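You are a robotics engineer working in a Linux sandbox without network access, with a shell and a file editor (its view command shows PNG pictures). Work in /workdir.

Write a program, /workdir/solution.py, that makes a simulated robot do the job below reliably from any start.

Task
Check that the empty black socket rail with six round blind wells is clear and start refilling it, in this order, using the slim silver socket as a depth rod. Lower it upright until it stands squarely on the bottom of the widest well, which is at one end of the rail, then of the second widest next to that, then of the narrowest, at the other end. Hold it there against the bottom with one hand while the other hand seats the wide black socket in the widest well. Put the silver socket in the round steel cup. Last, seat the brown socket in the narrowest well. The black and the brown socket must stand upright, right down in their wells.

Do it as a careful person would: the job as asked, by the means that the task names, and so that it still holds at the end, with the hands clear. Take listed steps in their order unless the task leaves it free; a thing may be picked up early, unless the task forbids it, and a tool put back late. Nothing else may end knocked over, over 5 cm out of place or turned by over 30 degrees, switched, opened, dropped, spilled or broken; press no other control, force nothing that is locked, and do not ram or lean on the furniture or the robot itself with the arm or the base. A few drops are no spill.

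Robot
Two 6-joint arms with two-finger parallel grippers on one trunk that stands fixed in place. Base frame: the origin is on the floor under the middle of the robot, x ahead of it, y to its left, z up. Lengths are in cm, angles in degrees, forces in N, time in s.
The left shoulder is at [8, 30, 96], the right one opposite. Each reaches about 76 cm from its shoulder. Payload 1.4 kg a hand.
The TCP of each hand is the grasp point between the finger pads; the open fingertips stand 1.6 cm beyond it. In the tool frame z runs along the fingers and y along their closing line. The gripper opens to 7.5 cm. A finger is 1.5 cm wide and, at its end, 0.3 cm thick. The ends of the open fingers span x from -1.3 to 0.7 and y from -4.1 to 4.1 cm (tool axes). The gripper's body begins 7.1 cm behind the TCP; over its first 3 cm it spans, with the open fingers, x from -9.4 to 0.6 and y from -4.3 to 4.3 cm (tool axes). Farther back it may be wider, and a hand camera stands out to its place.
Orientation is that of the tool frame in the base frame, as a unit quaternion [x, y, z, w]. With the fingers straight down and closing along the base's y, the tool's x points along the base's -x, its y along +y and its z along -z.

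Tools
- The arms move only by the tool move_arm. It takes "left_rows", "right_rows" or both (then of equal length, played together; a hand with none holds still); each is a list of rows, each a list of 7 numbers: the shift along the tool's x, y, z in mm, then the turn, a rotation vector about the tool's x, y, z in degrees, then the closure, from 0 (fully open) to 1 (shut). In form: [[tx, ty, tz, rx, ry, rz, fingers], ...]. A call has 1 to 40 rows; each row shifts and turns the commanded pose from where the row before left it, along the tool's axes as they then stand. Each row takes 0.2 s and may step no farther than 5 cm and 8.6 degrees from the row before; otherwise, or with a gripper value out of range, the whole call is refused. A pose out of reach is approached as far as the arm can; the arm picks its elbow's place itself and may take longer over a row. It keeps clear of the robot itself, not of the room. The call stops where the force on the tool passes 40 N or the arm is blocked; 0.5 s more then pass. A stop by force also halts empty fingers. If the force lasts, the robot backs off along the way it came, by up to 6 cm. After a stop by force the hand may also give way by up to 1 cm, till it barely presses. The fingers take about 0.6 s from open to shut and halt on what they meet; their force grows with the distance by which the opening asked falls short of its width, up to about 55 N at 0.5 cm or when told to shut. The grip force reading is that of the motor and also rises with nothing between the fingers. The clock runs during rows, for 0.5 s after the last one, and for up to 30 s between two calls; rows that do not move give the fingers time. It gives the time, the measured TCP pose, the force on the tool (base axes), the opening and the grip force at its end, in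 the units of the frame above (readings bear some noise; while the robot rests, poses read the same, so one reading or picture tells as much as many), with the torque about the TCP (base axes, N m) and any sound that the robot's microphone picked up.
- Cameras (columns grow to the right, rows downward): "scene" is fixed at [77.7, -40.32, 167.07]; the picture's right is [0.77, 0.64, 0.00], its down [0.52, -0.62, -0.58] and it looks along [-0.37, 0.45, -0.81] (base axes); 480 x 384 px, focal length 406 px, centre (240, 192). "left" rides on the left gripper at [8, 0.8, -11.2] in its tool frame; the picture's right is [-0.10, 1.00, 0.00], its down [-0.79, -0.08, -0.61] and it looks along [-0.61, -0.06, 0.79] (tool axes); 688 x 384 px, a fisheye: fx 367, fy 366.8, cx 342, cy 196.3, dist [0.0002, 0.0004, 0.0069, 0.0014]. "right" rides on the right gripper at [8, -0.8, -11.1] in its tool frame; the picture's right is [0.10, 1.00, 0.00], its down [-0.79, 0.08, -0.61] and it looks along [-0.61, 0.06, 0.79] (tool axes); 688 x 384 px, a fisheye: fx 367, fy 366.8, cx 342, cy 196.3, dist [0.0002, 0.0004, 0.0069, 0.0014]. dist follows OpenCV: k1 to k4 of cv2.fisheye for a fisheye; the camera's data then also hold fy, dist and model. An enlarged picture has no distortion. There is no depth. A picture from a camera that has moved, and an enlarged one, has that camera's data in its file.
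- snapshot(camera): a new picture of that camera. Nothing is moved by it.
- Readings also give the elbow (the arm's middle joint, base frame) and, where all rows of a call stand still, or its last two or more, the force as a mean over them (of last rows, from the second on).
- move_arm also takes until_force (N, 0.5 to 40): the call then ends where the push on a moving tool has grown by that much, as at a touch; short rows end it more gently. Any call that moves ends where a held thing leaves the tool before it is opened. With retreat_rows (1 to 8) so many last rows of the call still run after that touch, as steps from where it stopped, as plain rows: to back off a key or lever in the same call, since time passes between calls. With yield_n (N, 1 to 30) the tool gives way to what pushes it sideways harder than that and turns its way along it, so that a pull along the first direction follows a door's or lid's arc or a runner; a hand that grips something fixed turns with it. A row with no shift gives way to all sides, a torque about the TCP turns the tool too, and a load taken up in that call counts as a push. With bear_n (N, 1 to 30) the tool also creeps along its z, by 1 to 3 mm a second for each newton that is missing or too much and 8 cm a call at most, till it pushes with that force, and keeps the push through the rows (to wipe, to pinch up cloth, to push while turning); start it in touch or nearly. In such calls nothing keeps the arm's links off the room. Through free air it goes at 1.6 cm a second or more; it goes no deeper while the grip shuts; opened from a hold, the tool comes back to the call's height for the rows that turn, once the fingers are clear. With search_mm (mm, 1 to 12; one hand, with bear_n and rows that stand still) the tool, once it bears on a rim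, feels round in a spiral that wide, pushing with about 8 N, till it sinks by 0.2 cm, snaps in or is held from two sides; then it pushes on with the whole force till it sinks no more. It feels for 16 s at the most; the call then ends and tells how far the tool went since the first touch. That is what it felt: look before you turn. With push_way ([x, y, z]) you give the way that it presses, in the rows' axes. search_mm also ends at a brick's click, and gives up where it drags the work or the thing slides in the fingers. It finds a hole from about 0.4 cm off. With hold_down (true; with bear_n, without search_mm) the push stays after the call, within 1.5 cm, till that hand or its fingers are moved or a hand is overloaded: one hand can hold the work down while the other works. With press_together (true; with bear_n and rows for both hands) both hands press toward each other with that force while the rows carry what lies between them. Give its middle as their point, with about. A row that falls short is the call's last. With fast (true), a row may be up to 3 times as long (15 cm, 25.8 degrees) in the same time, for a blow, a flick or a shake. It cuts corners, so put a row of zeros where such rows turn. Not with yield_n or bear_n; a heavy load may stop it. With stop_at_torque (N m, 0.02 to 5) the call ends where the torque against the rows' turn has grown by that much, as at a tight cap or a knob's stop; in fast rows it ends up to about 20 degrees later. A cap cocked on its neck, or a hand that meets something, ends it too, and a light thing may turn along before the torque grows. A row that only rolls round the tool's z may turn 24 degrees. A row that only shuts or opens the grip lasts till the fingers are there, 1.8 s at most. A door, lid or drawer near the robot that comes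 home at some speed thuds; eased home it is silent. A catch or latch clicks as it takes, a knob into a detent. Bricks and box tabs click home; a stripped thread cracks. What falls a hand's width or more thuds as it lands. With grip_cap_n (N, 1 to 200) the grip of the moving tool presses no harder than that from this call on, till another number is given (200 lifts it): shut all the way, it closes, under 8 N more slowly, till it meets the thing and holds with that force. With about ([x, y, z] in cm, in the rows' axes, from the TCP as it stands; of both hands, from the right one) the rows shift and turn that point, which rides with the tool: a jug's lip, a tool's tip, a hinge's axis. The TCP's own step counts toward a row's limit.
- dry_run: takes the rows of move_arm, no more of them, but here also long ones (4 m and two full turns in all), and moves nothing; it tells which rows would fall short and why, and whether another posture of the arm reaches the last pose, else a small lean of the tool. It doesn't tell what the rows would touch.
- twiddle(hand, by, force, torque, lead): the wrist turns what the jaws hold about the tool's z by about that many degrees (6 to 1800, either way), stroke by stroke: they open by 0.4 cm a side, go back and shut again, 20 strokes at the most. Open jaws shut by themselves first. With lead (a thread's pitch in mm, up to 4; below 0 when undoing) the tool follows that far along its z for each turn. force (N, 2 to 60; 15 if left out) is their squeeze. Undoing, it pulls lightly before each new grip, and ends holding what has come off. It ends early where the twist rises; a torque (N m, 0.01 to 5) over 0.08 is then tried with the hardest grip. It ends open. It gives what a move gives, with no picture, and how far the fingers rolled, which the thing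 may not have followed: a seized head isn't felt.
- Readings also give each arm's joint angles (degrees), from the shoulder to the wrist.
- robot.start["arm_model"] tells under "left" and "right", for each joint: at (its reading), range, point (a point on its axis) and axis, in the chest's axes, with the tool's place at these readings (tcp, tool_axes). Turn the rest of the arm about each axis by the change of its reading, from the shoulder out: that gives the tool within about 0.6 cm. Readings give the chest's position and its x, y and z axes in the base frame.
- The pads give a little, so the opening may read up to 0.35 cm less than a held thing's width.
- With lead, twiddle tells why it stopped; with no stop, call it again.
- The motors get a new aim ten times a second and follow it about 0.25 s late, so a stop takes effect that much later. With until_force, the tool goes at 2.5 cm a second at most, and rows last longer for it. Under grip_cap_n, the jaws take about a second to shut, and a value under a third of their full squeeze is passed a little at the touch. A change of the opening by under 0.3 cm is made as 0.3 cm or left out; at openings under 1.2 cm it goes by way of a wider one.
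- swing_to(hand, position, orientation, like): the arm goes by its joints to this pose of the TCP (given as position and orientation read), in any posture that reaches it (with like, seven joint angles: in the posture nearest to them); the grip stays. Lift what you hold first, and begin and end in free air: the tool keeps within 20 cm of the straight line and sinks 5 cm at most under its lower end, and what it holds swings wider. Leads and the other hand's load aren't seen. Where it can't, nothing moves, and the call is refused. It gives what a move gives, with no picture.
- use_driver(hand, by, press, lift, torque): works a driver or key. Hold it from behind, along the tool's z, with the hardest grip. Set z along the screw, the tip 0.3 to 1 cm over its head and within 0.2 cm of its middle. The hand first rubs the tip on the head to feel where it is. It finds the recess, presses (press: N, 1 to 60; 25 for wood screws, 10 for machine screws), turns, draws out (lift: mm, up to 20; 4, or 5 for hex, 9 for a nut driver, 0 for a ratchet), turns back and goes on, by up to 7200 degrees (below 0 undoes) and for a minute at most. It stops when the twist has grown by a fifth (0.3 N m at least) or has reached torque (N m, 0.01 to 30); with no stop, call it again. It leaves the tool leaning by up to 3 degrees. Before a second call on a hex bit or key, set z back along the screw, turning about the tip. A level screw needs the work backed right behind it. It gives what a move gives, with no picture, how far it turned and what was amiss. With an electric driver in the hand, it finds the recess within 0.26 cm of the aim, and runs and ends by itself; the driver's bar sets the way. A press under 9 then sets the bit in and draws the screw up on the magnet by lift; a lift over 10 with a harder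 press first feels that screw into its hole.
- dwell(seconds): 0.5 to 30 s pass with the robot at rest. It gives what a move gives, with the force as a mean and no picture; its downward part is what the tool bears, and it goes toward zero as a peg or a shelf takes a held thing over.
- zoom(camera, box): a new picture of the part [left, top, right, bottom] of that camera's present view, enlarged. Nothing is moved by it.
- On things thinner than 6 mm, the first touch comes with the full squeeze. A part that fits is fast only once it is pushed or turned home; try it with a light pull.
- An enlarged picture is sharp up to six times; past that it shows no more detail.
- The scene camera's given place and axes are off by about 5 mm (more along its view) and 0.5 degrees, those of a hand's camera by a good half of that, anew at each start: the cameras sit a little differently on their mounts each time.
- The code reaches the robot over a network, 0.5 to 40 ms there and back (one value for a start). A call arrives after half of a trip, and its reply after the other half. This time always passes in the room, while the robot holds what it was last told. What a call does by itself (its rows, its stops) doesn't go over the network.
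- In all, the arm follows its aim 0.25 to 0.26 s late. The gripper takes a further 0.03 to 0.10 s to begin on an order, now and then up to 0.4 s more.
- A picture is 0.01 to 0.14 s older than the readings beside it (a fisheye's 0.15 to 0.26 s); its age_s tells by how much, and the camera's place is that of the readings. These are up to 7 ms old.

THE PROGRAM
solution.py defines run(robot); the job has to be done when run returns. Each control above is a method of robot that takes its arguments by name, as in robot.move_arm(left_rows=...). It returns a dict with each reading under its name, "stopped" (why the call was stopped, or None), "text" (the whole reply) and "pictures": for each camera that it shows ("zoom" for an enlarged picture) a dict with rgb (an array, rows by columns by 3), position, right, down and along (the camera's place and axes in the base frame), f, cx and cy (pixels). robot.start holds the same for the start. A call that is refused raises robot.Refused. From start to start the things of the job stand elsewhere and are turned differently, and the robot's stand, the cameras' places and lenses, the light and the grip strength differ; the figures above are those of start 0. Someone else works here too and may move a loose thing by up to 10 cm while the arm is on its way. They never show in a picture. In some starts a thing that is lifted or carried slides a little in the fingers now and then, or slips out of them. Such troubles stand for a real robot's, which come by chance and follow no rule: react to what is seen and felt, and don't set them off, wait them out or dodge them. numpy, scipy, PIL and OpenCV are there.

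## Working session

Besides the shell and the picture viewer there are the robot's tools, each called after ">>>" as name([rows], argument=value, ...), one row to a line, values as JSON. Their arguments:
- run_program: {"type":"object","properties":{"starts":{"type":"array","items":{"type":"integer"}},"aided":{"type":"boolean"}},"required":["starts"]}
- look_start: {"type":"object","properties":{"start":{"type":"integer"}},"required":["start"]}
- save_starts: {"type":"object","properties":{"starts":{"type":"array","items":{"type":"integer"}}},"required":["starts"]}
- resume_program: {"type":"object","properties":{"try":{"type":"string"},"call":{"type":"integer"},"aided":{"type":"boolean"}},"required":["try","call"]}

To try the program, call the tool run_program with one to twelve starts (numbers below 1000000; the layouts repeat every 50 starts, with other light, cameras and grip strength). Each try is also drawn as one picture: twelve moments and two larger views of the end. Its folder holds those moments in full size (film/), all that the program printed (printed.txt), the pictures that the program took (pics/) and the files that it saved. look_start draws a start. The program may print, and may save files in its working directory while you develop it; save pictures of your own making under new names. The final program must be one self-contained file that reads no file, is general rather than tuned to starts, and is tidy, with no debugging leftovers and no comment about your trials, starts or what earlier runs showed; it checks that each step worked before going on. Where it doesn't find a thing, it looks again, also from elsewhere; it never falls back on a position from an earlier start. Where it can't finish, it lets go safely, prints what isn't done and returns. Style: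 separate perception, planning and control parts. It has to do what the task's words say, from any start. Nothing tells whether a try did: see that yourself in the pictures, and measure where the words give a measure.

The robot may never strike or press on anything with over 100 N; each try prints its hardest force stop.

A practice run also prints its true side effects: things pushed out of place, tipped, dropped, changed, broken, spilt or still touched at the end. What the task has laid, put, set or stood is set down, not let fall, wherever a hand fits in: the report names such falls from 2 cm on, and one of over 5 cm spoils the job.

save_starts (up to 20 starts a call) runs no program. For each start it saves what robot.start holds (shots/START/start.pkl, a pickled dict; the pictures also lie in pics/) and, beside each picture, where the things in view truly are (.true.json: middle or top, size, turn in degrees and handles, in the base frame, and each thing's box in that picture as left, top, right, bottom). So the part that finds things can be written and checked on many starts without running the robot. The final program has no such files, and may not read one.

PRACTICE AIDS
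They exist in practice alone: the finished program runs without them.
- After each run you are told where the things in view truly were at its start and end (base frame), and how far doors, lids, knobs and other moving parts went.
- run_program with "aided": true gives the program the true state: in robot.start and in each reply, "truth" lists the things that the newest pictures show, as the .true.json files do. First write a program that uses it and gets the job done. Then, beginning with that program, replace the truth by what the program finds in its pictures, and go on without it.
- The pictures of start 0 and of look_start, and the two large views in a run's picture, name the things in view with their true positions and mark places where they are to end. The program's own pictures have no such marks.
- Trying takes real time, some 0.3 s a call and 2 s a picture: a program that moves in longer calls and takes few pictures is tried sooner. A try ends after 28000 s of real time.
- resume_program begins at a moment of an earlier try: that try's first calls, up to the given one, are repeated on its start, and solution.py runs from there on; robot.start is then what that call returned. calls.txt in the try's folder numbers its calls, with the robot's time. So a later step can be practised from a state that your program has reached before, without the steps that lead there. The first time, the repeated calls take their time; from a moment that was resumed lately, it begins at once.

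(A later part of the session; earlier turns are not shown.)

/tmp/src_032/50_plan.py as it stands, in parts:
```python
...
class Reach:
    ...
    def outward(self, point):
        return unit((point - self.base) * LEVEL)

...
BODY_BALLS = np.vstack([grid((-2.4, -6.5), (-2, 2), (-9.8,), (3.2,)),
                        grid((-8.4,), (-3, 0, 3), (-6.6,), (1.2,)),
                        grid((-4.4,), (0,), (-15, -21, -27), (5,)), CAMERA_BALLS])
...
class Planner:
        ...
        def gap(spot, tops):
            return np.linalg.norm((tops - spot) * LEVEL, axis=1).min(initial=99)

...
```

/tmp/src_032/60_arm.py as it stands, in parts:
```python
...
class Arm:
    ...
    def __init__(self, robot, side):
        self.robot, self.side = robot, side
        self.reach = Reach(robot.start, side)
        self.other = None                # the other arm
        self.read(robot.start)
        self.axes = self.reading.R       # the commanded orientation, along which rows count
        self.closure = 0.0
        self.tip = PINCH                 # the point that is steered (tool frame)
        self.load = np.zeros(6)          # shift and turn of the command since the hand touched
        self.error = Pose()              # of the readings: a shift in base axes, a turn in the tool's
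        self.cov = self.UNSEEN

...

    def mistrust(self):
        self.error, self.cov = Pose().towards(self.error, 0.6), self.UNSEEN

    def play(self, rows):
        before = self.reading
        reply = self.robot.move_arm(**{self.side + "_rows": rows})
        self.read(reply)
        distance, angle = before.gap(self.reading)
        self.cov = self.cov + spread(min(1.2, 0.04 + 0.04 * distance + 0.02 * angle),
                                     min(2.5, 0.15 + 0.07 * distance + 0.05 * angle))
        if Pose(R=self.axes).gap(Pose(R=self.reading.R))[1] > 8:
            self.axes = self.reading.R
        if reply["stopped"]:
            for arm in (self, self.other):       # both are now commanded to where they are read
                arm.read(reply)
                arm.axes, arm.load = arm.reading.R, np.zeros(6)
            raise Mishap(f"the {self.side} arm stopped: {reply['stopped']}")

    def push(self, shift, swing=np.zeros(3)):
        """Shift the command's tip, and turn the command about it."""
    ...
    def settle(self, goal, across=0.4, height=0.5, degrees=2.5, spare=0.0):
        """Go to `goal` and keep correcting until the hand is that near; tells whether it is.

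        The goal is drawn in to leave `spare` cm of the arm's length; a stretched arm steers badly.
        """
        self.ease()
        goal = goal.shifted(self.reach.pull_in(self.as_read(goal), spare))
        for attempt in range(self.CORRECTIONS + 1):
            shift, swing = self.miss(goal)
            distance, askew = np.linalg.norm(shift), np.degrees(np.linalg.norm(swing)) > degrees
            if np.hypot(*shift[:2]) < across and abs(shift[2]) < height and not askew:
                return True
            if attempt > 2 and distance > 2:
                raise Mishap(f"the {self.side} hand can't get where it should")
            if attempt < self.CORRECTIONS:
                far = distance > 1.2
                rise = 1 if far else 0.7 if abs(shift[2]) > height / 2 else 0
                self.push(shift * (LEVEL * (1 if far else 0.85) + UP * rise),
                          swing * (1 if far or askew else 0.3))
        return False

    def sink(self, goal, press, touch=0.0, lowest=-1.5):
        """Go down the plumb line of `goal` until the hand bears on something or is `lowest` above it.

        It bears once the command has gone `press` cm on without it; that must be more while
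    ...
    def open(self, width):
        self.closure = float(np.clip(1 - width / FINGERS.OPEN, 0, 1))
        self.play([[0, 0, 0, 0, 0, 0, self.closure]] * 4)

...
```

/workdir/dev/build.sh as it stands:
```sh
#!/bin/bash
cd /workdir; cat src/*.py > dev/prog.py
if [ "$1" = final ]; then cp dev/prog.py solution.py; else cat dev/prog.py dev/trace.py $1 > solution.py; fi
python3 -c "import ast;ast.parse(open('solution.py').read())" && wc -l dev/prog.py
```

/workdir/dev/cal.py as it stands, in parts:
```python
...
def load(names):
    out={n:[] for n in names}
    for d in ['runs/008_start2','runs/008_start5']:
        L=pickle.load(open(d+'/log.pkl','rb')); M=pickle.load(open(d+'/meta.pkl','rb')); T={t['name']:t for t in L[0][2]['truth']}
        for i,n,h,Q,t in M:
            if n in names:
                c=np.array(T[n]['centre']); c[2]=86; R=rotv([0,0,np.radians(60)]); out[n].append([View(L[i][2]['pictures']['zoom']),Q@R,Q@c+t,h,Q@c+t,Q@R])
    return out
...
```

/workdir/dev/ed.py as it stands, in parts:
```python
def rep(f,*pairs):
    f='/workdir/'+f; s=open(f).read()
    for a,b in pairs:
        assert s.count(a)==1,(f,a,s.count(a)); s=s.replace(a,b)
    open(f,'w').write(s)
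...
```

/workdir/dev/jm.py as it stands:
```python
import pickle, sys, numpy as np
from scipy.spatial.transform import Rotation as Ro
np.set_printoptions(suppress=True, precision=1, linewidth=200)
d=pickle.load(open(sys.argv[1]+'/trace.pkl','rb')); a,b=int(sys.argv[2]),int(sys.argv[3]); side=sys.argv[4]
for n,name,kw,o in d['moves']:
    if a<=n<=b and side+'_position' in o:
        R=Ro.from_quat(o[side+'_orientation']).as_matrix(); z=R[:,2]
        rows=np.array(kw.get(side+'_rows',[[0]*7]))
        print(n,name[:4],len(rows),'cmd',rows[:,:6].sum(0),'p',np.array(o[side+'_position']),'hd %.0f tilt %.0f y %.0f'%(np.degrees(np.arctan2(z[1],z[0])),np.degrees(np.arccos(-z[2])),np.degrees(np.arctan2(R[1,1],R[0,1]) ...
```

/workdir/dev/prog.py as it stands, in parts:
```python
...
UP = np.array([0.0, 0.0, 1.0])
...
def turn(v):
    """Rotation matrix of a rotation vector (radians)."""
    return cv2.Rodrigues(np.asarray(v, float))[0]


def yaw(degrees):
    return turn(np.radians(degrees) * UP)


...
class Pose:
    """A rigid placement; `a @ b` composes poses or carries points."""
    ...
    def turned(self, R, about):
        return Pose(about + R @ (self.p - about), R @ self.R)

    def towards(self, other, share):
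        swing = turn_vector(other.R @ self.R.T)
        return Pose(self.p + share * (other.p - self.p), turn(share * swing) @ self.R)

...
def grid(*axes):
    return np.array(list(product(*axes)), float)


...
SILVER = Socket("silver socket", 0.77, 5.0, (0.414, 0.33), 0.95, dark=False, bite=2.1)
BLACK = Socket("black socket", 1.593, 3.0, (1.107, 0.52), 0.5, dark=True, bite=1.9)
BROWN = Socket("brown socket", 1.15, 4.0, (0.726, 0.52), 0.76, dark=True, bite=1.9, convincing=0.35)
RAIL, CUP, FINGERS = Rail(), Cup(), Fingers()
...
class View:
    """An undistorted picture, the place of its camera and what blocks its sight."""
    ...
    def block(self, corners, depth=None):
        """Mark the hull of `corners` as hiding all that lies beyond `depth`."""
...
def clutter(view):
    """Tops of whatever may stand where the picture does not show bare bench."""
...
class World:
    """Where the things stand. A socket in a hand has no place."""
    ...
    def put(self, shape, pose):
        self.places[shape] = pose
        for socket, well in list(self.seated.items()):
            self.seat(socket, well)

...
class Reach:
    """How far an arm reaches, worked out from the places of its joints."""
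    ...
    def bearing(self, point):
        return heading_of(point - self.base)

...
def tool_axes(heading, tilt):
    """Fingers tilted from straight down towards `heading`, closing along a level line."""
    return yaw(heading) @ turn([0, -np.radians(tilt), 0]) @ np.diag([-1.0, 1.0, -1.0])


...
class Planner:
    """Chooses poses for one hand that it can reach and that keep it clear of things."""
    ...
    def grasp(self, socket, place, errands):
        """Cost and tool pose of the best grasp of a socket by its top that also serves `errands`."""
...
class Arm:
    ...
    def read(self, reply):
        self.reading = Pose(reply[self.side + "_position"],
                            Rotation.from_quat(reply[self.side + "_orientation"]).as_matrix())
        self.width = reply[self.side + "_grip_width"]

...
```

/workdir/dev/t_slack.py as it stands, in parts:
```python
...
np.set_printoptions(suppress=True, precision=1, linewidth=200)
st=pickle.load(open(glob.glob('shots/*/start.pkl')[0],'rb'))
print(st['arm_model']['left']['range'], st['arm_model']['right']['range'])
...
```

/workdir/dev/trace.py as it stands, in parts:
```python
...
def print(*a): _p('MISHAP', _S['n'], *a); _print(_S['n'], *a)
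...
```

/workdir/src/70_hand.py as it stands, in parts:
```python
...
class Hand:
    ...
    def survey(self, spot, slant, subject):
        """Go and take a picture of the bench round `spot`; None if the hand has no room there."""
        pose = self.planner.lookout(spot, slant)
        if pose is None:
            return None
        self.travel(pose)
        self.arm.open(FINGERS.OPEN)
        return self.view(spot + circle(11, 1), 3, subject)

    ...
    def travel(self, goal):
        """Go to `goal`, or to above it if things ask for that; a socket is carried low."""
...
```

```bash
cd /workdir; python3 - <<'E'
import sys; sys.path.insert(0,'dev')
from ed import rep
rep('src/60_arm.py',
('''        self.closure = 0.0
''','''        self.closure, self.fell_short = 0.0, False
'''),
('''        if Pose(R=self.axes).gap(Pose(R=self.reading.R))[1] > 8:
''','''        self.fell_short = "out of reach" in reply["text"]
        if self.fell_short or Pose(R=self.axes).gap(Pose(R=self.reading.R))[1] > 8:
'''),
('''                          swing * (1 if far or askew else 0.3))
''','''                          swing * (1 if far or askew else 0.3))
            if self.fell_short:      # fingers that point more outward ask less of the wrist and the elbow
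                relief = np.radians(8) * np.cross(self.reach.outward(goal.p), UP)
                goal = goal.turned(turn(relief), goal @ self.tip)
                self.push(np.zeros(3), relief)
'''),
('''    def mistrust(self):
        self.error, self.cov = Pose().towards(self.error, 0.6), self.UNSEEN
''','''    def mistrust(self, keep=0.6):
        self.error, self.cov = Pose().towards(self.error, keep), self.UNSEEN
'''))
rep('src/70_hand.py',
('''        self.travel(pose)
        self.arm.open(FINGERS.OPEN)
''','''        self.arm.mistrust(keep=0)     # else the errors of places and of the hand feed on each other
        self.travel(pose)
        self.arm.open(FINGERS.OPEN)
'''))
rep('src/50_plan.py',("grid((-8.4,), (-3, 0, 3), (-6.6,), (1.2,))","grid((-8.4,), (-4, -1.4, 1.4, 4), (-6.6,), (1.2,))"))
E
dev/build.sh dev/x22.py
```

```text
1623 dev/prog.py
```

>>> run_program(starts=[223,202,207,214,231,237], aided=true)

```text
start 223: the program ran to its end; ended at 626 s after 352 calls; force stops 0; side effects: none; picture: runs/034_start223/film.png
truly, at the start (base frame, cm): deep socket middle [45.5, 0.7, 88.5], turned 171.0 degrees; 21 mm well of the 14 to 21 mm rail top [67.0, 6.9, 86.4], turned -120.0 degrees; 19 mm well of the 14 to 21 mm rail top [65.2, 3.8, 86.4], turned -120.0 degrees; 14 mm well of the 14 to 21 mm rail top [58.8, -7.3, 86.4], turned -120.0 degrees; impact socket middle [43.4, 23.4, 87.5], turned 79.0 degrees; steel parts cup middle [71.2, -19.1, 88.5], turned 48.0 degrees; wrench socket middle [49.1, -10.1, 88.0], turned -97.0 degrees; angle iron middle [44.5, -36.3, 87.5], turned -90.0 degrees; box of staples middle [46.5, 36.0, 87.7], turned -80.0 degrees; wire wheel eye shield middle [48.4, 44.5, 107.3], turned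 to -0.0 degrees (shut 0.0, open 70.0); wire wheel middle [58.0, 44.5, 98.5], turned to 0.0 degrees (shut 0.0, open 360.0); tape measure middle [58.9, -46.8, 89.5], turned -50.0 degrees; grinder switch middle [51.1, 56.0, 89.6], turned to -0.0 degrees (shut 0.0, open 50.0); socket rail middle [63.0, 0.0, 87.1], turned -120.0 degrees; grinding wheel eye shield middle [48.4, 67.5, 107.3], turned to -0.0 degrees (shut 0.0, open 70.0); grinding wheel middle [58.0, 67.5, 98.5], turned to 0.0 degrees (shut 0.0, open 360.0)
truly, at the end (base frame, cm): deep socket middle [46.2, 4.2, 88.5], turned 115.0 degrees; 21 mm well of the 14 to 21 mm rail top [67.0, 6.9, 86.4], turned -120.0 degrees; 19 mm well of the 14 to 21 mm rail top [65.2, 3.8, 86.4], turned -120.0 degrees; 14 mm well of the 14 to 21 mm rail top [58.8, -7.3, 86.4], turned -120.0 degrees; impact socket middle [43.7, 23.1, 87.5], turned 80.0 degrees; steel parts cup middle [71.2, -19.1, 88.5], turned 48.0 degrees; wrench socket middle [43.6, -10.0, 88.0], turned -114.0 degrees; angle iron middle [44.5, -36.3, 87.5], turned -90.0 degrees; box of staples middle [46.5, 36.0, 87.7], turned -80.0 degrees; wire wheel eye shield middle [48.4, 44.5, 107.3], turned to -0.0 degrees (shut 0.0, open 70.0); wire wheel middle [58.0, 44.5, 98.5], turned to 0.0 degrees (shut 0.0, open 360.0); tape measure middle [58.9, -46.8, 89.5], turned -50.0 degrees; grinder switch middle [51.1, 56.0, 89.6], turned to -0.0 degrees (shut 0.0, open 50.0); grinding wheel eye shield middle [48.4, 67.5, 107.3], turned to -0.0 degrees (shut 0.0, open 70.0)
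truly, parts that move: wire wheel eye shield turns from 0 (shut) to 70 (open) degrees: -0 at the start, -0 to -0 on the way, -0 at the end; wire wheel turns from 0 (shut) to 360 (open) degrees: 0 at the start, 0 to 0 on the way, 0 at the end; grinder switch turns from 0 (shut) to 50 (open) degrees: -0 at the start, -0 to -0 on the way, -0 at the end; grinding wheel eye shield turns from 0 (shut) to 70 (open) degrees: -0 at the start, -0 to -0 on the way, -0 at the end; grinding wheel turns from 0 (shut) to 360 (open) degrees: 0 at the start, 0 to 0 on the way, 0 at the end
161 recover: something is in the way of the silver socket
180 RESULT silver socket [ 28.1  29.4 100.2] 34
186 Mishap: the brown socket is not where it was.
244 RESULT brown socket [ 43.6 -10.   88. ] 0
257 Mishap: something is in the way of the silver socket.
352 RESULT black socket [43.7 23.1 87.5] 0

start 202: the program ran to its end; ended at 474 s after 275 calls; force stops 0; side effects: none; picture: runs/034_start202/film.png
truly, at the start (base frame, cm): deep socket middle [39.6, 3.5, 88.5], turned 10.0 degrees; 21 mm well of the 14 to 21 mm rail top [62.0, 11.9, 86.4], turned -120.0 degrees; 19 mm well of the 14 to 21 mm rail top [60.2, 8.8, 86.4], turned -120.0 degrees; 14 mm well of the 14 to 21 mm rail top [53.8, -2.3, 86.4], turned -120.0 degrees; impact socket middle [55.7, 25.1, 87.5], turned 59.0 degrees; steel parts cup middle [52.9, -28.5, 88.5], turned -79.0 degrees; wrench socket middle [42.4, -2.7, 88.0], turned 6.0 degrees; angle iron middle [39.5, -31.3, 87.5], turned -90.0 degrees; box of staples middle [41.5, 41.0, 87.7], turned -80.0 degrees; wire wheel middle [53.0, 49.5, 98.5], turned to 0.0 degrees (shut 0.0, open 360.0); tape measure middle [53.9, -41.8,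 89.5], turned -50.0 degrees; wire wheel eye shield middle [43.4, 49.5, 107.3], turned to -0.0 degrees (shut 0.0, open 70.0); socket rail middle [58.0, 5.0, 87.1], turned -120.0 degrees; grinder switch middle [46.1, 61.0, 89.6], turned to -0.0 degrees (shut 0.0, open 50.0); bench grinder cord middle [80.1, 41.2, 90.0]
truly, at the end (base frame, cm): deep socket middle [42.9, 4.9, 88.5], turned -57.0 degrees; 21 mm well of the 14 to 21 mm rail top [62.0, 11.9, 86.4], turned -120.0 degrees; 19 mm well of the 14 to 21 mm rail top [60.2, 8.8, 86.4], turned -120.0 degrees; 14 mm well of the 14 to 21 mm rail top [53.8, -2.3, 86.4], turned -120.0 degrees; impact socket middle [50.2, 21.2, 87.5], turned 65.0 degrees; steel parts cup middle [52.9, -28.5, 88.5], turned -79.0 degrees; wrench socket middle [40.8, -3.9, 88.0], turned 4.0 degrees; angle iron middle [39.5, -31.3, 87.5], turned -90.0 degrees; box of staples middle [41.5, 41.0, 87.7], turned -80.0 degrees; wire wheel eye shield middle [43.4, 49.5, 107.3], turned to -0.0 degrees (shut 0.0, open 70.0); tape measure middle [53.9, -41.8, 89.5], turned -50.0 degrees; wire wheel middle [53.0, 49.5, 98.5], turned to 0.0 degrees (shut 0.0, open 360.0); grinder switch middle [46.1, 61.0, 89.6], turned to -0.0 degrees (shut 0.0, open 50.0); socket rail middle [58.0, 5.0, 87.1], turned -120.0 degrees
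truly, parts that move: wire wheel turns from 0 (shut) to 360 (open) degrees: 0 at the start, 0 to 0 on the way, 0 at the end; wire wheel eye shield turns from 0 (shut) to 70 (open) degrees: -0 at the start, -0 to -0 on the way, -0 at the end; grinder switch turns from 0 (shut) to 50 (open) degrees: -0 at the start, -0 to -0 on the way, -0 at the end; grinding wheel eye shield turns from 0 (shut) to 70 (open) degrees: -0 at the start, -0 to -0 on the way, -0 at the end
168 RESULT silver socket [42.9  4.9 88.5] 0
213 RESULT brown socket [40.8 -3.9 88. ] 0
219 Mishap: the black socket is not where it was.
275 RESULT black socket [50.2 21.2 87.5] 0

start 207: the program ran to its end; ended at 849 s after 432 calls; force stops 0; side effects: grinder wire shield was changed; picture: runs/034_start207/film.png
truly, at the start (base frame, cm): deep socket middle [49.0, 13.0, 88.5], turned 86.0 degrees; 21 mm well of the 14 to 21 mm rail top [67.0, 11.9, 86.4], turned -120.0 degrees; 19 mm well of the 14 to 21 mm rail top [65.2, 8.8, 86.4], turned -120.0 degrees; 14 mm well of the 14 to 21 mm rail top [58.8, -2.3, 86.4], turned -120.0 degrees; impact socket middle [47.9, 30.6, 87.5], turned 5.0 degrees; steel parts cup middle [79.9, -18.4, 88.5], turned -176.0 degrees; wrench socket middle [46.9, -8.8, 88.0], turned 97.0 degrees; angle iron middle [44.5, -31.3, 87.5], turned -90.0 degrees; box of staples middle [46.5, 41.0, 87.7], turned -80.0 degrees; tape measure middle [58.9, -41.8, 89.5], turned -50.0 degrees; wire wheel eye shield middle [48.4, 49.5, 107.3], turned to -0.0 degrees (shut 0.0, open 70.0); wire wheel middle [58.0, 49.5, 98.5], turned to 0.0 degrees (shut 0.0, open 360.0); grinder switch middle [51.1, 61.0, 89.6], turned to -0.0 degrees (shut 0.0,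 open 50.0); socket rail middle [63.0, 5.0, 87.1], turned -120.0 degrees
truly, at the end (base frame, cm): deep socket middle [49.2, 4.7, 88.5], turned -82.0 degrees; 21 mm well of the 14 to 21 mm rail top [67.0, 11.9, 86.4], turned -120.0 degrees; 19 mm well of the 14 to 21 mm rail top [65.2, 8.8, 86.4], turned -120.0 degrees; 14 mm well of the 14 to 21 mm rail top [58.8, -2.3, 86.4], turned -120.0 degrees; impact socket middle [49.1, 27.4, 87.5], turned 2.0 degrees; steel parts cup middle [79.9, -18.4, 88.5], turned -176.0 degrees; wrench socket middle [52.8, -8.6, 88.0], turned -28.0 degrees; angle iron middle [44.5, -31.3, 87.5], turned -90.0 degrees; box of staples middle [46.5, 41.0, 87.7], turned -80.0 degrees; wire wheel eye shield middle [47.8, 49.5, 109.0], turned to 23.8 degrees (shut 0.0, open 70.0); tape measure middle [58.9, -41.8, 89.5], turned -50.0 degrees; wire wheel middle [58.0, 49.5, 98.5], turned to 0.0 degrees (shut 0.0, open 360.0); grinder switch middle [51.1, 61.0, 89.6], turned to -0.0 degrees (shut 0.0, open 50.0)
truly, parts that move: wire wheel eye shield turns from 0 (shut) to 70 (open) degrees: -0 at the start, -0 to 23.8 on the way, 23.8 at the end; wire wheel turns from 0 (shut) to 360 (open) degrees: 0 at the start, 0 to 0 on the way, 0 at the end; grinder switch turns from 0 (shut) to 50 (open) degrees: -0 at the start, -0 to -0 on the way, -0 at the end
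120 recover: the silver socket is not where it was
197 RESULT silver socket [49.2  4.7 88.5] 0
245 recover: the brown socket is out of the right hand's reach
383 RESULT brown socket [52.8 -8.6 88. ] 0
432 RESULT black socket [49.1 27.4 87.5] 0

start 214: the program ran to its end; ended at 1908 s after 1235 calls; force stops 0; side effects: none; picture: runs/034_start214/film.png
truly, at the start (base frame, cm): deep socket middle [50.3, -1.1, 88.5], turned -146.0 degrees; 21 mm well of the 14 to 21 mm rail top [67.0, 6.9, 86.4], turned -120.0 degrees; 19 mm well of the 14 to 21 mm rail top [65.2, 3.8, 86.4], turned -120.0 degrees; 14 mm well of the 14 to 21 mm rail top [58.8, -7.3, 86.4], turned -120.0 degrees; impact socket middle [64.1, 15.4, 87.5], turned 28.0 degrees; steel parts cup middle [58.2, -32.4, 88.5], turned -40.0 degrees; wrench socket middle [63.4, -18.7, 88.0], turned -61.0 degrees; angle iron middle [44.5, -36.3, 87.5], turned -90.0 degrees; box of staples middle [46.5, 36.0, 87.7], turned -80.0 degrees; wire wheel eye shield middle [48.4, 44.5, 107.3], turned to -0.0 degrees (shut 0.0, open 70.0); tape measure middle [58.9, -46.8, 89.5], turned -50.0 degrees; wire wheel middle [58.0, 44.5, 98.5], turned to 0.0 degrees (shut 0.0, open 360.0); grinder switch middle [51.1, 56.0, 89.6], turned to -0.0 degrees (shut 0.0, open 50.0); socket rail middle [63.0, 0.0, 87.1], turned -120.0 degrees; grinding wheel eye shield middle [48.4, 67.5, 107.3], turned to -0.0 degrees (shut 0.0, open 70.0); grinding wheel middle [58.0, 67.5, 98.5], turned to 0.0 degrees (shut 0.0, open 360.0)
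truly, at the end (base frame, cm): deep socket middle [52.7, 11.0, 88.5], turned 28.0 degrees; 21 mm well of the 14 to 21 mm rail top [67.0, 6.9, 86.4], turned -120.0 degrees; 19 mm well of the 14 to 21 mm rail top [65.2, 3.8, 86.4], turned -120.0 degrees; 14 mm well of the 14 to 21 mm rail top [58.8, -7.3, 86.4], turned -120.0 degrees; impact socket middle [53.1, 3.0, 87.5], turned 115.0 degrees; steel parts cup middle [58.2, -32.4, 88.5], turned -40.0 degrees; wrench socket middle [53.7, -18.5, 88.0], turned -150.0 degrees; box of staples middle [46.5, 36.0, 87.7], turned -80.0 degrees; angle iron middle [44.5, -36.3, 87.5], turned -90.0 degrees; wire wheel eye shield middle [48.4, 44.5, 107.3], turned to -0.0 degrees (shut 0.0, open 70.0); wire wheel middle [58.0, 44.5, 98.5], turned to 0.0 degrees (shut 0.0, open 360.0); grinder switch middle [51.1, 56.0, 89.6], turned to -0.0 degrees (shut 0.0, open 50.0); tape measure middle [58.9, -46.8, 89.5], turned -50.0 degrees; grinding wheel eye shield middle [48.4, 67.5, 107.3], turned to -0.0 degrees (shut 0.0, open 70.0)
truly, parts that move: wire wheel eye shield turns from 0 (shut) to 70 (open) degrees: -0 at the start, -0 to -0 on the way, -0 at the end; wire wheel turns from 0 (shut) to 360 (open) degrees: 0 at the start, 0 to 0 on the way, 0 at the end; grinder switch turns from 0 (shut) to 50 (open) degrees: -0 at the start, -0 to -0 on the way, -0 at the end; grinding wheel eye shield turns from 0 (shut) to 70 (open) degrees: -0 at the start, -0 to -0 on the way, -0 at the end; grinding wheel turns from 0 (shut) to 360 (open) degrees: 0 at the start, 0 to 0 on the way, 0 at the end
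175 RESULT silver socket [52.7 11.  88.5] 0
296 recover: the right arm stopped: stopped in row 4 (right hand): the held thing left the tool; the commanded pose is now the measured one
380 RESULT brown socket [ 53.7 -18.5  88. ] 0
680 recover: the black socket can't be stood up
957 recover: the black socket can't be stood up
1234 recover: the black socket can't be stood up
1235 RESULT black socket [53.1  3.  87.5] 90

start 231: the program ran to its end; ended at 485 s after 291 calls; force stops 0; side effects: none; picture: runs/034_start231/film.png
truly, at the start (base frame, cm): deep socket middle [45.0, 5.9, 88.5], turned 21.0 degrees; 21 mm well of the 14 to 21 mm rail top [67.0, 11.9, 86.4], turned -120.0 degrees; 19 mm well of the 14 to 21 mm rail top [65.2, 8.8, 86.4], turned -120.0 degrees; 14 mm well of the 14 to 21 mm rail top [58.8, -2.3, 86.4], turned -120.0 degrees; impact socket middle [51.5, 30.6, 87.5], turned -88.0 degrees; steel parts cup middle [72.2, -27.2, 88.5], turned 158.0 degrees; wrench socket middle [64.5, -7.5, 88.0], turned -90.0 degrees; angle iron middle [44.5, -31.3, 87.5], turned -90.0 degrees; box of staples middle [46.5, 41.0, 87.7], turned -80.0 degrees; tape measure middle [58.9, -41.8, 89.5], turned -50.0 degrees; wire wheel eye shield middle [48.4, 49.5, 107.3], turned to -0.0 degrees (shut 0.0, open 70.0); wire wheel middle [58.0, 49.5, 98.5], turned to 0.0 degrees (shut 0.0, open 360.0); grinder switch middle [51.1, 61.0, 89.6], turned to -0.0 degrees (shut 0.0, open 50.0); socket rail middle [63.0, 5.0, 87.1], turned -120.0 degrees
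truly, at the end (base frame, cm): deep socket middle [47.9, 5.4, 88.5], turned -27.0 degrees; 21 mm well of the 14 to 21 mm rail top [67.4, 12.5, 86.4], turned -121.0 degrees; 19 mm well of the 14 to 21 mm rail top [65.5, 9.4, 86.4], turned -121.0 degrees; 14 mm well of the 14 to 21 mm rail top [59.0, -1.6, 86.4], turned -121.0 degrees; impact socket middle [51.8, 31.8, 87.5], turned -76.0 degrees; steel parts cup middle [72.2, -27.2, 88.5], turned 158.0 degrees; wrench socket middle [64.3, -7.6, 88.0], turned -91.0 degrees; angle iron middle [44.5, -31.3, 87.5], turned -90.0 degrees; box of staples middle [46.5, 41.0, 87.7], turned -80.0 degrees; wire wheel eye shield middle [48.4, 49.5, 107.3], turned to -0.0 degrees (shut 0.0, open 70.0); tape measure middle [58.9, -41.8, 89.5], turned -50.0 degrees; wire wheel middle [58.0, 49.5, 98.5], turned to 0.0 degrees (shut 0.0, open 360.0); grinder switch middle [51.1, 61.0, 89.6], turned to -0.0 degrees (shut 0.0, open 50.0)
truly, parts that move: wire wheel eye shield turns from 0 (shut) to 70 (open) degrees: -0 at the start, -0 to -0 on the way, -0 at the end; wire wheel turns from 0 (shut) to 360 (open) degrees: 0 at the start, 0 to 0 on the way, 0 at the end; grinder switch turns from 0 (shut) to 50 (open) degrees: -0 at the start, -0 to -0 on the way, -0 at the end; grinding wheel eye shield turns from 0 (shut) to 70 (open) degrees: -0 at the start, -0 to -0 on the way, -0 at the end; grinding wheel turns from 0 (shut) to 360 (open) degrees: 0 at the start, 0 to 0 on the way, 0 at the end
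186 RESULT silver socket [47.9  5.4 88.5] 0
235 RESULT brown socket [64.3 -7.6 88. ] 0
291 RESULT black socket [51.8 31.8 87.5] 0

start 237: the program ran to its end; ended at 721 s after 365 calls; force stops 0; side effects: none; picture: runs/034_start237/film.png
truly, at the start (base frame, cm): deep socket middle [47.3, 6.6, 88.5], turned 23.0 degrees; 21 mm well of the 14 to 21 mm rail top [62.0, 6.9, 86.4], turned -120.0 degrees; 19 mm well of the 14 to 21 mm rail top [60.2, 3.8, 86.4], turned -120.0 degrees; 14 mm well of the 14 to 21 mm rail top [53.8, -7.3, 86.4], turned -120.0 degrees; impact socket middle [43.6, 14.0, 87.5], turned 57.0 degrees; steel parts cup middle [64.2, -32.7, 88.5], turned 95.0 degrees; wrench socket middle [56.8, -16.2, 88.0], turned 65.0 degrees; angle iron middle [39.5, -36.3, 87.5], turned -90.0 degrees; box of staples middle [41.5, 36.0, 87.7], turned -80.0 degrees; wire wheel eye shield middle [43.4, 44.5, 107.3], turned to -0.0 degrees (shut 0.0, open 70.0); wire wheel middle [53.0, 44.5, 98.5], turned to 0.0 degrees (shut 0.0, open 360.0); tape measure middle [53.9, -46.8, 89.5], turned -50.0 degrees; grinder switch middle [46.1, 56.0, 89.6], turned to -0.0 degrees (shut 0.0, open 50.0); socket rail middle [58.0, 0.0, 87.1], turned -120.0 degrees; grinding wheel middle [53.0, 67.5, 98.5], turned to 0.0 degrees (shut 0.0, open 360.0)
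truly, at the end (base frame, cm): deep socket middle [47.8, 10.2, 86.7], turned -153.0 degrees; 21 mm well of the 14 to 21 mm rail top [62.0, 6.9, 86.4], turned -120.0 degrees; 19 mm well of the 14 to 21 mm rail top [60.2, 3.8, 86.4], turned -120.0 degrees; 14 mm well of the 14 to 21 mm rail top [53.8, -7.3, 86.4], turned -120.0 degrees; impact socket middle [43.0, 13.4, 87.5], turned 43.0 degrees; steel parts cup middle [64.2, -32.7, 88.5], turned 95.0 degrees; wrench socket middle [46.7, -13.1, 88.0], turned -88.0 degrees; wire wheel eye shield middle [43.4, 44.5, 107.3], turned to -0.0 degrees (shut 0.0, open 70.0); box of staples middle [41.5, 36.0, 87.7], turned -80.0 degrees; angle iron middle [39.8, -36.2, 87.5], turned -91.0 degrees; wire wheel middle [53.0, 44.5, 98.5], turned to 0.0 degrees (shut 0.0, open 360.0); grinder switch middle [46.1, 56.0, 89.6], turned to -0.0 degrees (shut 0.0, open 50.0); tape measure middle [53.9, -46.8, 89.5], turned -50.0 degrees; grinding wheel middle [53.0, 67.5, 98.5], turned to 0.0 degrees (shut 0.0, open 360.0)
truly, parts that move: wire wheel eye shield turns from 0 (shut) to 70 (open) degrees: -0 at the start, -0 to -0 on the way, -0 at the end; wire wheel turns from 0 (shut) to 360 (open) degrees: 0 at the start, 0 to 0 on the way, 0 at the end; grinder switch turns from 0 (shut) to 50 (open) degrees: -0 at the start, -0 to -0 on the way, -0 at the end; grinding wheel turns from 0 (shut) to 360 (open) degrees: 0 at the start, 0 to 0 on the way, 0 at the end
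76 recover: the silver socket is not where it was
110 recover: the silver socket is not where it was
145 recover: the silver socket is not where it was
150 RESULT silver socket [47.8 10.2 86.7] 90
179 recover: the right hand can't get where it should
315 RESULT brown socket [ 46.7 -13.1  88. ] 0
365 RESULT black socket [43.  13.4 87.5] 0
```

```bash
cd /workdir; cat > dev/v.sh <<'E'
#!/bin/bash
# dev/v.sh run from to : trace lines between calls
awk -v a=$2 -v b=$3 '{n=$1; if(n=="MISHAP"||n=="!!")n=$2; if(n ~ /^[0-9]+$/) cur=n+0; if(cur>=a&&cur<=b) print}' runs/$1/trace.txt | grep -vE " find (socket rail|steel)| ramp| mount" | cut -c1-${4:-175}
E
chmod +x dev/v.sh; dev/v.sh 034_start223 135 162; echo; dev/v.sh 034_start237 50 112 | grep -v "find b"; echo; dev/v.sh 034_start214 400 600 | grep -E "shunt|plan|find bl|TOPP"
```

```text
  139 settle l 5 calls True [-0.11 -0.03 -0.18] 0.9
  140 sight l silver sc 0.82 sh 1.00 ppc  94 tipz 87.21 d [0.06 0.09 0.04] [ 0. -0.  0.] err [0.86 1.09 0.26] [ 5.7  1.5 -2.9] 
  144 grip  l silver sc 0.89/0.89 mer 0.68/0.68 sh 0.77 w 1.36 foot [2.96 0.04 3.59] d [ 0.06 -0.05  0.03] 0.4 lean 89.4 true 90 est-true [0.02 0.09 0.1 ]
145 END pick left t=249.3 silver socket [44.1  6.1 88.5] 90 rel [-4.17 19.42  0.  ] silver [-4.17 19.42  0.  ] 90 
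  150 grip  l silver sc 0.91/0.91 mer 0.70/0.70 sh 0.77 w 1.36 foot [2.96 0.04 3.58] d [ 0.   -0.01 -0.01] 0.2 lean 0.6 true 3 est-true [0.65 0.37 2.22]
  154 grip  l silver sc 0.90/0.90 mer 0.69/0.69 sh 0.77 w 1.36 foot [2.95 0.03 3.59] d [-0. -0.  0.] 0.1 lean 1.1 true 2 est-true [0.62 0.34 2.15]
  161 sink l 7 calls load [-0.68  0.8  -2.01] miss [-0.26  0.21 -2.11] 1.5
161 END stand left t=274.3 silver socket [46.1  3.8 88.5] 1 rel [-5.16 16.54  0.  ] silver [-5.16 16.54  0.  ] 1 EXC
MISHAP 161 recover: something is in the way of the silver socket

   60 find silver socket None true [47.8 10.2 86.7] 90 -153.0 sc 0.38 sh 1.00 next 0.34
   63 find silver socket (array([47.88,  8.87, 86.77]), array([-0.39,  0.92, -0.  ])) true [47.8 10.2 86.7] 90 -153.0 sc 0.69 sh 1.00 next 0.64
  plan silver socket [48.84  6.57 86.77] (inf, None)
  shunt (array([47.61,  9.51, 87.75]), array([49.37,  7.18, 87.75]), 'turn 36 tilt 40')
   66 sight l silver sc 0.78 sh 0.77 ppc  35 tipz 95.14 d [ 0.17 -0.9  -0.43] [ 2.2  0.9 -0.7] err [ 0.17 -0.9  -0.43] [0.5 2.4 0.6] 
   70 sight l silver sc 0.82 sh 0.60 ppc  66 tipz 91.63 d [-0.05 -0.18 -0.  ] [ 0.4  0.2 -0. ] err [ 0.11 -1.08 -0.43] [0.5 2.8 0.6] 
   72 sight l silver sc 0.85 sh 0.54 ppc  83 tipz 90.01 d [-0.05 -0.05  0.01] [0. 0. 0.] err [ 0.07 -1.12 -0.42] [0.5 2.8 0.6] 
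   74 sight l silver sc 0.91 sh 0.18 ppc  99 tipz 87.52 d [ 0.03 -0.04 -0.02] [ 0.1  0.  -0.1] err [ 0.1  -1.16 -0.44] [0.5 2.9 0.6] 
   76 sight l silver sc 0.15 sh 0.42 ppc 112 tipz 86.92 d [0. 0. 0.] [0. 0. 0.] err [ 0.1  -1.16 -0.44] [0.5 2.9 0.6] FAIL
 76 END pick left t=132.2 silver socket [47.8 10.2 86.7] 90 rel [ 3.73 13.93 -1.8 ] silver [ 3.73 13.93 -1.8 ] 90 EXC
MISHAP 76 recover: the silver socket is not where it was
   93 find silver socket None true [47.8 10.2 86.7] 90 -153.0 sc 0.39 sh 1.00 next 0.33
   96 find silver socket (array([47.95,  8.81, 86.77]), array([-0.38,  0.92, -0.  ])) true [47.8 10.2 86.7] 90 -153.0 sc 0.67 sh 1.00 next 0.64
  plan silver socket [48.9   6.5  86.77] (inf, None)
  shunt (array([47.68,  9.45, 87.75]), array([49.37,  7.19, 87.75]), 'turn 36 tilt 40')
   99 sight l silver sc 0.79 sh 0.77 ppc  36 tipz 95.19 d [ 0.25 -0.99 -0.41] [ 2.3  0.9 -1. ] err [ 0.25 -0.99 -0.41] [0.6 2.5 0.8] 
  103 sight l silver sc 0.82 sh 0.65 ppc  67 tipz 91.95 d [-0.06 -0.19  0.01] [ 0.3  0.1 -0.1] err [ 0.18 -1.18 -0.41] [0.7 2.7 0.9] 
  105 sight l silver sc 0.85 sh 0.53 ppc  82 tipz 89.56 d [-0.04 -0.02 -0.02] [0.1 0.  0.2] err [ 0.14 -1.2  -0.42] [0.5 2.8 0.7] 
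  107 sight l silver sc 0.94 sh 0.17 ppc 102 tipz 87.43 d [ 0.03 -0.06 -0.  ] [ 0.1  0.  -0.1] err [ 0.17 -1.26 -0.43] [0.6 2.9 0.8] 
  110 sight l silver sc 0.00 sh 0.00 ppc 110 tipz 86.80 d [0. 0. 0.] [0. 0. 0.] err [ 0.17 -1.26 -0.43] [0.6 2.9 0.8] FAIL
110 END pick left t=212.8 silver socket [47.8 10.2 86.7] 90 rel [ 3.73 13.93 -1.8 ] silver [ 3.73 13.93 -1.8 ] 90 EXC
MISHAP 110 recover: the silver socket is not where it was

TOPPLED black socket {'name': 'impact socket', 'centre': [50.7, 17.7, 87.6], 'size': [3.2, 3.0, 3.0], 'yaw': 113.0, 'tilt': 90, 'foot_top_z': [85.8, 89.4]}
  422 find black socket None true [50.7 17.7 87.6] 90 113.0 sc 0.44 sh 1.00 next 0.42
  426 find black socket (array([50.94, 18.41, 87.59]), array([ 0.96,  0.28, -0.  ])) true [50.8 17.4 87.5] 90 106.0 sc 0.66 sh 1.00 next 0.59
  plan black socket [49.5  18.   87.59] (inf, None)
  shunt (array([50.8 , 18.9 , 88.68]), array([53.84,  4.45, 88.68]), 'turn 46 tilt 30')
  487 find black socket (array([53.52,  2.99, 87.59]), array([ 0.51,  0.86, -0.  ])) true [53.8  2.6 87.5] 90 149.0 sc 0.75 sh 1.00 next 0.66
  plan black socket [52.76  1.7  87.59] (inf, None)
  shunt (array([53.08,  3.25, 88.68]), array([52.17,  4.45, 88.68]), 'turn 2 tilt 30')
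  541 find black socket (array([52.2 ,  4.09, 87.59]), array([ 0.49,  0.87, -0.  ])) true [52.5  3.7 87.5] 90 150.0 sc 0.75 sh 1.00 next 0.66
  plan black socket [51.46  2.79 87.59] (inf, None)
  shunt (array([51.76,  4.34, 88.68]), array([52.27,  4.45, 88.68]), 'turn 35 tilt 30')
  593 find black socket (array([52.78,  4.14, 87.59]), array([ 0.89,  0.46, -0.  ])) true [53.1  3.7 87.5] 90 116.0 sc 0.78 sh 1.00 next 0.72
  plan black socket [51.45  3.45 87.59] (inf, None)
  shunt (array([52.55,  4.59, 88.68]), array([52.4 ,  4.67, 88.68]), 'turn 1 tilt 30')
```

```bash
cd /workdir; python3 - <<'E'
import pickle,numpy as np
d=pickle.load(open('runs/034_start207/trace.pkl','rb'))
last=None
for f in d['fits']:
    t=f['truth'].get('wire wheel eye shield')
    if t and t['centre']!=last: print(f['n'],t['centre']); last=t['centre']
E
dev/v.sh 034_start207 383 432 | grep -v sight | head -20; python3 dev/jm.py runs/034_start207 400 432 left | cut -c1-170 | head -20
```

```text
3 [48.4, 49.5, 107.3]
426 [47.8, 49.5, 108.6]
430 [47.8, 49.5, 109.0]
MISHAP 383 RESULT brown socket [52.8 -8.6 88. ] 0
  plan black socket [49.06 31.05 86.  ] cost 0.42 tilt 24 slant 0 bite 1.9
  plan black socket [49.06 31.05 86.  ] cost 0.42 tilt 24 slant 0 bite 1.9
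  398 settle l 4 calls True [-0.03 -0.09 -0.01] 0.3
  404 grip  l black  sc 0.62/0.63 mer 0.42/0.42 sh 0.68 w 3.0 foot [ 0.84 -0.02  2.69] d [ 0.03  0.07 -0.05] 0.4 lean 0.7 true 0 est-true [ 0.18 -0.17  0.09]
405 END pick left t=774.0 black socket [47.8 30.7 89.6] 0 rel [14.66 26.01  2.1 ] silver [-7.16 11.8   0.  ] 0 
  !! 406 stopped in row 21 (left hand): the arm was blocked; the commanded pose is now the measured one 
  406 settle l 1 calls EXC [-0.62  2.92 -0.91] 11.7
TOPPLED black socket {'name': 'impact socket', 'centre': [49.1, 27.4, 87.5], 'size': [3.2, 3.0, 3.0], 'yaw': 2.0, 'tilt': 0, 'foot_top_z': [86.0, 89.0]}
  426 find black socket None true [49.1 27.4 87.5] 0 2.0 sc 0.46 sh 1.00 next 0.33
  426 find brown socket (array([54.25, -7.86, 88.  ]), array([-0., -0.,  1.])) true [52.8 -8.6 88. ] 0 -28.0 sc 0.62 sh 1.00 next 0.38
  426 find silver socket (array([50.65,  5.33, 88.5 ]), array([-0.,  0.,  1.])) true [49.2  4.7 88.5] 0 -82.0 sc 0.71 sh 1.00 next 0.32
  430 find black socket (array([49.98, 26.97, 87.5 ]), array([-0.,  0.,  1.])) true [49.1 27.4 87.5] 0 2.0 sc 0.70 sh 1.00 next 0.39
RESULT black socket [49.1 27.4 87.5] 0
MISHAP 432 RESULT black socket [49.1 27.4 87.5] 0
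401 move 4 cmd [0. 0. 0. 0. 0. 0.] p [47.8 30.8 89.1] hd -1 tilt 27 y 93 J [ -2.   20.2   0.  102.6  30.6  88.5   1.5] F [ 0.5 -0.7  1.5] 
402 move 4 cmd [ -9.5  -0.6 -19.8   0.    0.    0. ] p [47.1 30.8 89.6] hd -2 tilt 24 y 93 J [ -1.9  20.2   0.  100.8  34.8  88.5   1.5] F [-1.   0.1 -3.1] 
403 move 4 cmd [-13.7  -0.1 -11.8   0.1  -2.2   0. ] p [47.8 30.8 91.3] hd -2 tilt 26 y 92 J [-1.8 19.1  0.  98.9 35.7 88.5  1.5] F [ 0.4  0.4 -3.3] 
406 move 27 cmd [ -6.5  18.5 -11.5  51.2   1.1 -27.2] p [48.4 30.  92.8] hd -57 tilt 55 y 88 J [-18.1  28.5   0.   94.7  36.7  38.2   2.6] F [-1.8 -3.4 -1.2] stopped in r
407 move 4 cmd [0. 0. 0. 0. 0. 0.] p [48.4 29.9 92.9] hd -57 tilt 55 y 88 J [-18.1  28.5   0.   94.7  36.7  38.1   2.5] F [-1.2 -1.8  0.7] 
408 move 4 cmd [0. 0. 0. 0. 0. 0.] p [48.4 29.9 92.8] hd -57 tilt 55 y 88 J [-18.1  28.5   0.   94.7  36.8  38.1   2.5] F [-1.2 -1.8 -0.3] 
409 dwel 1 cmd [0 0 0 0 0 0] p [48.4 29.9 92.9] hd -57 tilt 55 y 88 J [-18.1  28.5   0.   94.7  36.8  38.1   2.5] F [-1.1 -1.9 -0.5] 
411 dwel 1 cmd [0 0 0 0 0 0] p [48.4 29.9 92.9] hd -57 tilt 55 y 88 J [-18.1  28.5   0.   94.6  36.8  38.1   2.6] F [-2.3 -2.2  0.2] 
412 move 4 cmd [ -6.8 -16.3 -12.6   0.    0.    0. ] p [47.4 29.6 93.5] hd -60 tilt 54 y 92 J [-18.   28.4   0.   93.1  42.2  38.1   2.6] F [-1.2 -1.8 -4. ] 
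413 move 3 cmd [-14.2  -9.4  -6.6   0.1  -2.3   3.1] p [48.  29.5 94.4] hd -59 tilt 54 y 89 J [-17.7  27.8   0.   91.9  42.   38.    2.6] F [ 0.4 -1.  -5.1] 
414 move 3 cmd [-5.3 -0.6 -3.1 -0.  -0.4  0.3] p [48.4 29.6 95.1] hd -58 tilt 54 y 88 J [-17.6  27.8   0.   90.3  43.   38.    2.4] F [-1.7 -3.6 -5.2] 
427 move 15 cmd [ 52.7 -40.1 -81.4 -42.6   7.8  23.8] p [ 41.1  29.9 102.6] hd -4 tilt 25 y 84 J [ 0.2  3.9  0.  91.1 59.6 88.5 -5.2] F [ 3.7 -0.4  0.2] 
428 move 4 cmd [ 18.6 -14.3   8.5  -0.4   3.5  -3.2] p [ 39.8  28.5 101.5] hd -2 tilt 23 y 87 J [ 2.6  3.5  0.  93.5 60.4 90.1 -0.3] F [2.9 0.4 2.4] 
429 move 4 cmd [0. 0. 0. 0. 0. 0.] p [ 39.8  28.5 101.5] hd -2 tilt 23 y 87 J [ 2.6  3.5  0.  93.5 60.4 90.1 -0.3] F [1.4 0.3 2.1] 
431 move 8 cmd [ 93.7  11.6 -56.8  -0.9  -2.3  -2.6] p [ 28.9  29.8 103.1] hd 0 tilt 25 y 90 J [  0.8 -21.6   0.  111.3  65.3  90.4   0.4] F [ 1.  -1.2  1.2] 
```

```bash
cd /workdir; cat dev/t_lying.py; cat > /tmp/s214.py <<'E'
import pickle,sys,cv2,numpy as np,glob,time
exec(open('dev/prog.py').read())
np.set_printoptions(suppress=True, precision=1, linewidth=200)
def mk(f): return View(dict(rgb=cv2.imdecode(f['jpg'],1),f=f['f'],cx=f['c'][0],cy=f['c'][1]),Pose(*f['cam']))
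d=pickle.load(open('runs/034_start214/trace.pkl','rb'))
f=[f for f in d['fits'] if f['kind']=='survey'][0]; v=mk(f); T=f['truth']
w=World()
for s,n in ((CUP,'steel parts cup'),(BLACK,'impact socket'),(BROWN,'wrench socket'),(SILVER,'deep socket')): w.put(s,Pose(np.r_[T[n]['centre'][:2],86]))
w.put(RAIL,Pose((63,0,86),yaw(60)))
for s,p in w.places.items(): v.block(p@s.corners,0)
w.clutter=clutter(v); w.front=50.3
w.put(SILVER,Pose((52.7,11,86))); w.put(BROWN,Pose((53.7,-18.5,86)))
st=pickle.load(open(glob.glob('shots/*/start.pkl')[0],'rb'))
pl=Planner(Reach(st,'left'),w,lambda p:p,Pose((29,-30,103),tool_axes(0,25)))
for front in (50.3,):
  for y in range(30,-8,-3):
    row=[]
    for x in (44,47,50.5,53,56):
        best=99
        for a in (-105,-90,-70,-55,55,70,90,105):
            mid=np.array([x,y,86.]); pose=Pose(mid,yaw(pl.reach.bearing(mid)+a))@BLACK.fallen[0]
            best=min(best,pl.grasp(BLACK,pose,[])[0])
        row.append(best)
    print(y,np.array(row))
E
dev/build.sh >/dev/null; python3 /tmp/s214.py
```

```text
import sys,pickle,time; sys.path.insert(0,'dev'); from prog import *; from lay import layout; from kin import Kin
np.set_printoptions(suppress=True,precision=1,linewidth=170)
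N={SILVER:'deep socket',BLACK:'impact socket',BROWN:'wrench socket',RAIL:'socket rail',CUP:'steel parts cup'}
rng=np.random.default_rng(0); tally={}
for s in eval(sys.argv[1]):
    st=pickle.load(open(f'shots/{s}/start.pkl','rb')); T=layout(s); out=[]
    for side,sock in (('left',SILVER),('right',SILVER),('left',BLACK),('right',BROWN)):
        w=World()
        for k,n in N.items(): w.put(k,Pose([*T[n]['centre'][:2],86],yaw(60)))
        w.front=min(p.p[0] for p in w.places.values())
        P=Planner(Reach(st,side),w,(lambda p:p),Pose([29,-30 if side=='left' else 30,103],tool_axes(0,25)))
        while True:
            place=sock.fallen[rng.integers(24)].shifted(w.places[sock].p+np.r_[rng.normal(2,3),rng.normal(0,3),0])
            if np.linalg.norm(((place@sock.corners)[:,None]-w.tops([sock]))[...,:2],axis=2).min()>.3 and place.p[0]>w.front-1: break
        t0=time.time(); o=f'{side[0]} {sock.name[:3]} r{np.linalg.norm((place.p-P.reach.base)[:2]):.0f} d{(heading_of(place.axis)-P.reach.bearing(place.p)+180)%360-180:.0f}'; res='FAIL'
        for i in range(4):
            c,g=P.grasp(sock,place,[P.on_bench(sock,place.p,(0,-5,-10))])
            if c<8: o+=f' up{c:.1f}'; res=i; break
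            poses=P.shunt(sock,place)
            if not poses: o+=' NONE'; break
            a,b=poses; place=b@a.inverse()@place; o+=f' [t{degrees_between(a.axis,-UP):.0f} r{np.linalg.norm((place.p-P.reach.base)[:2]):.0f} d{(heading_of(place.axis)-P.reach.bearing(place.p)+180)%360-180:.0f}]'
        out.append(o); tally[res]=tally.get(res,0)+1
    print(s,' | '.join(out),f'{time.time()-t0:.1f}s')
print(tally)
30 [0.9 0.9 0.9 0.9 1.1]
27 [0.9 0.9 0.9 1.  1.4]
24 [ 0.9  0.9  0.9 48.2  4.3]
21 [ 0.9  0.9  1.1  2.8 46. ]
18 [ 0.9  0.9 21.2 21.3 23.1]
15 [ 0.9  0.9  6.6  6.9 14.4]
12 [ 0.9  0.9  3.5  2.4 99. ]
9 [ 0.9  0.9  1.   2.1 99. ]
6 [ 0.9  0.9  1.3  4.2 99. ]
3 [ 0.9  0.9  2.6 99.  99. ]
0 [ 0.9  1.4 99.  99.  99. ]
-3 [ 1.2  3.9 99.  99.  99. ]
-6 [ 3. 99. 99. 99. 99.]
```

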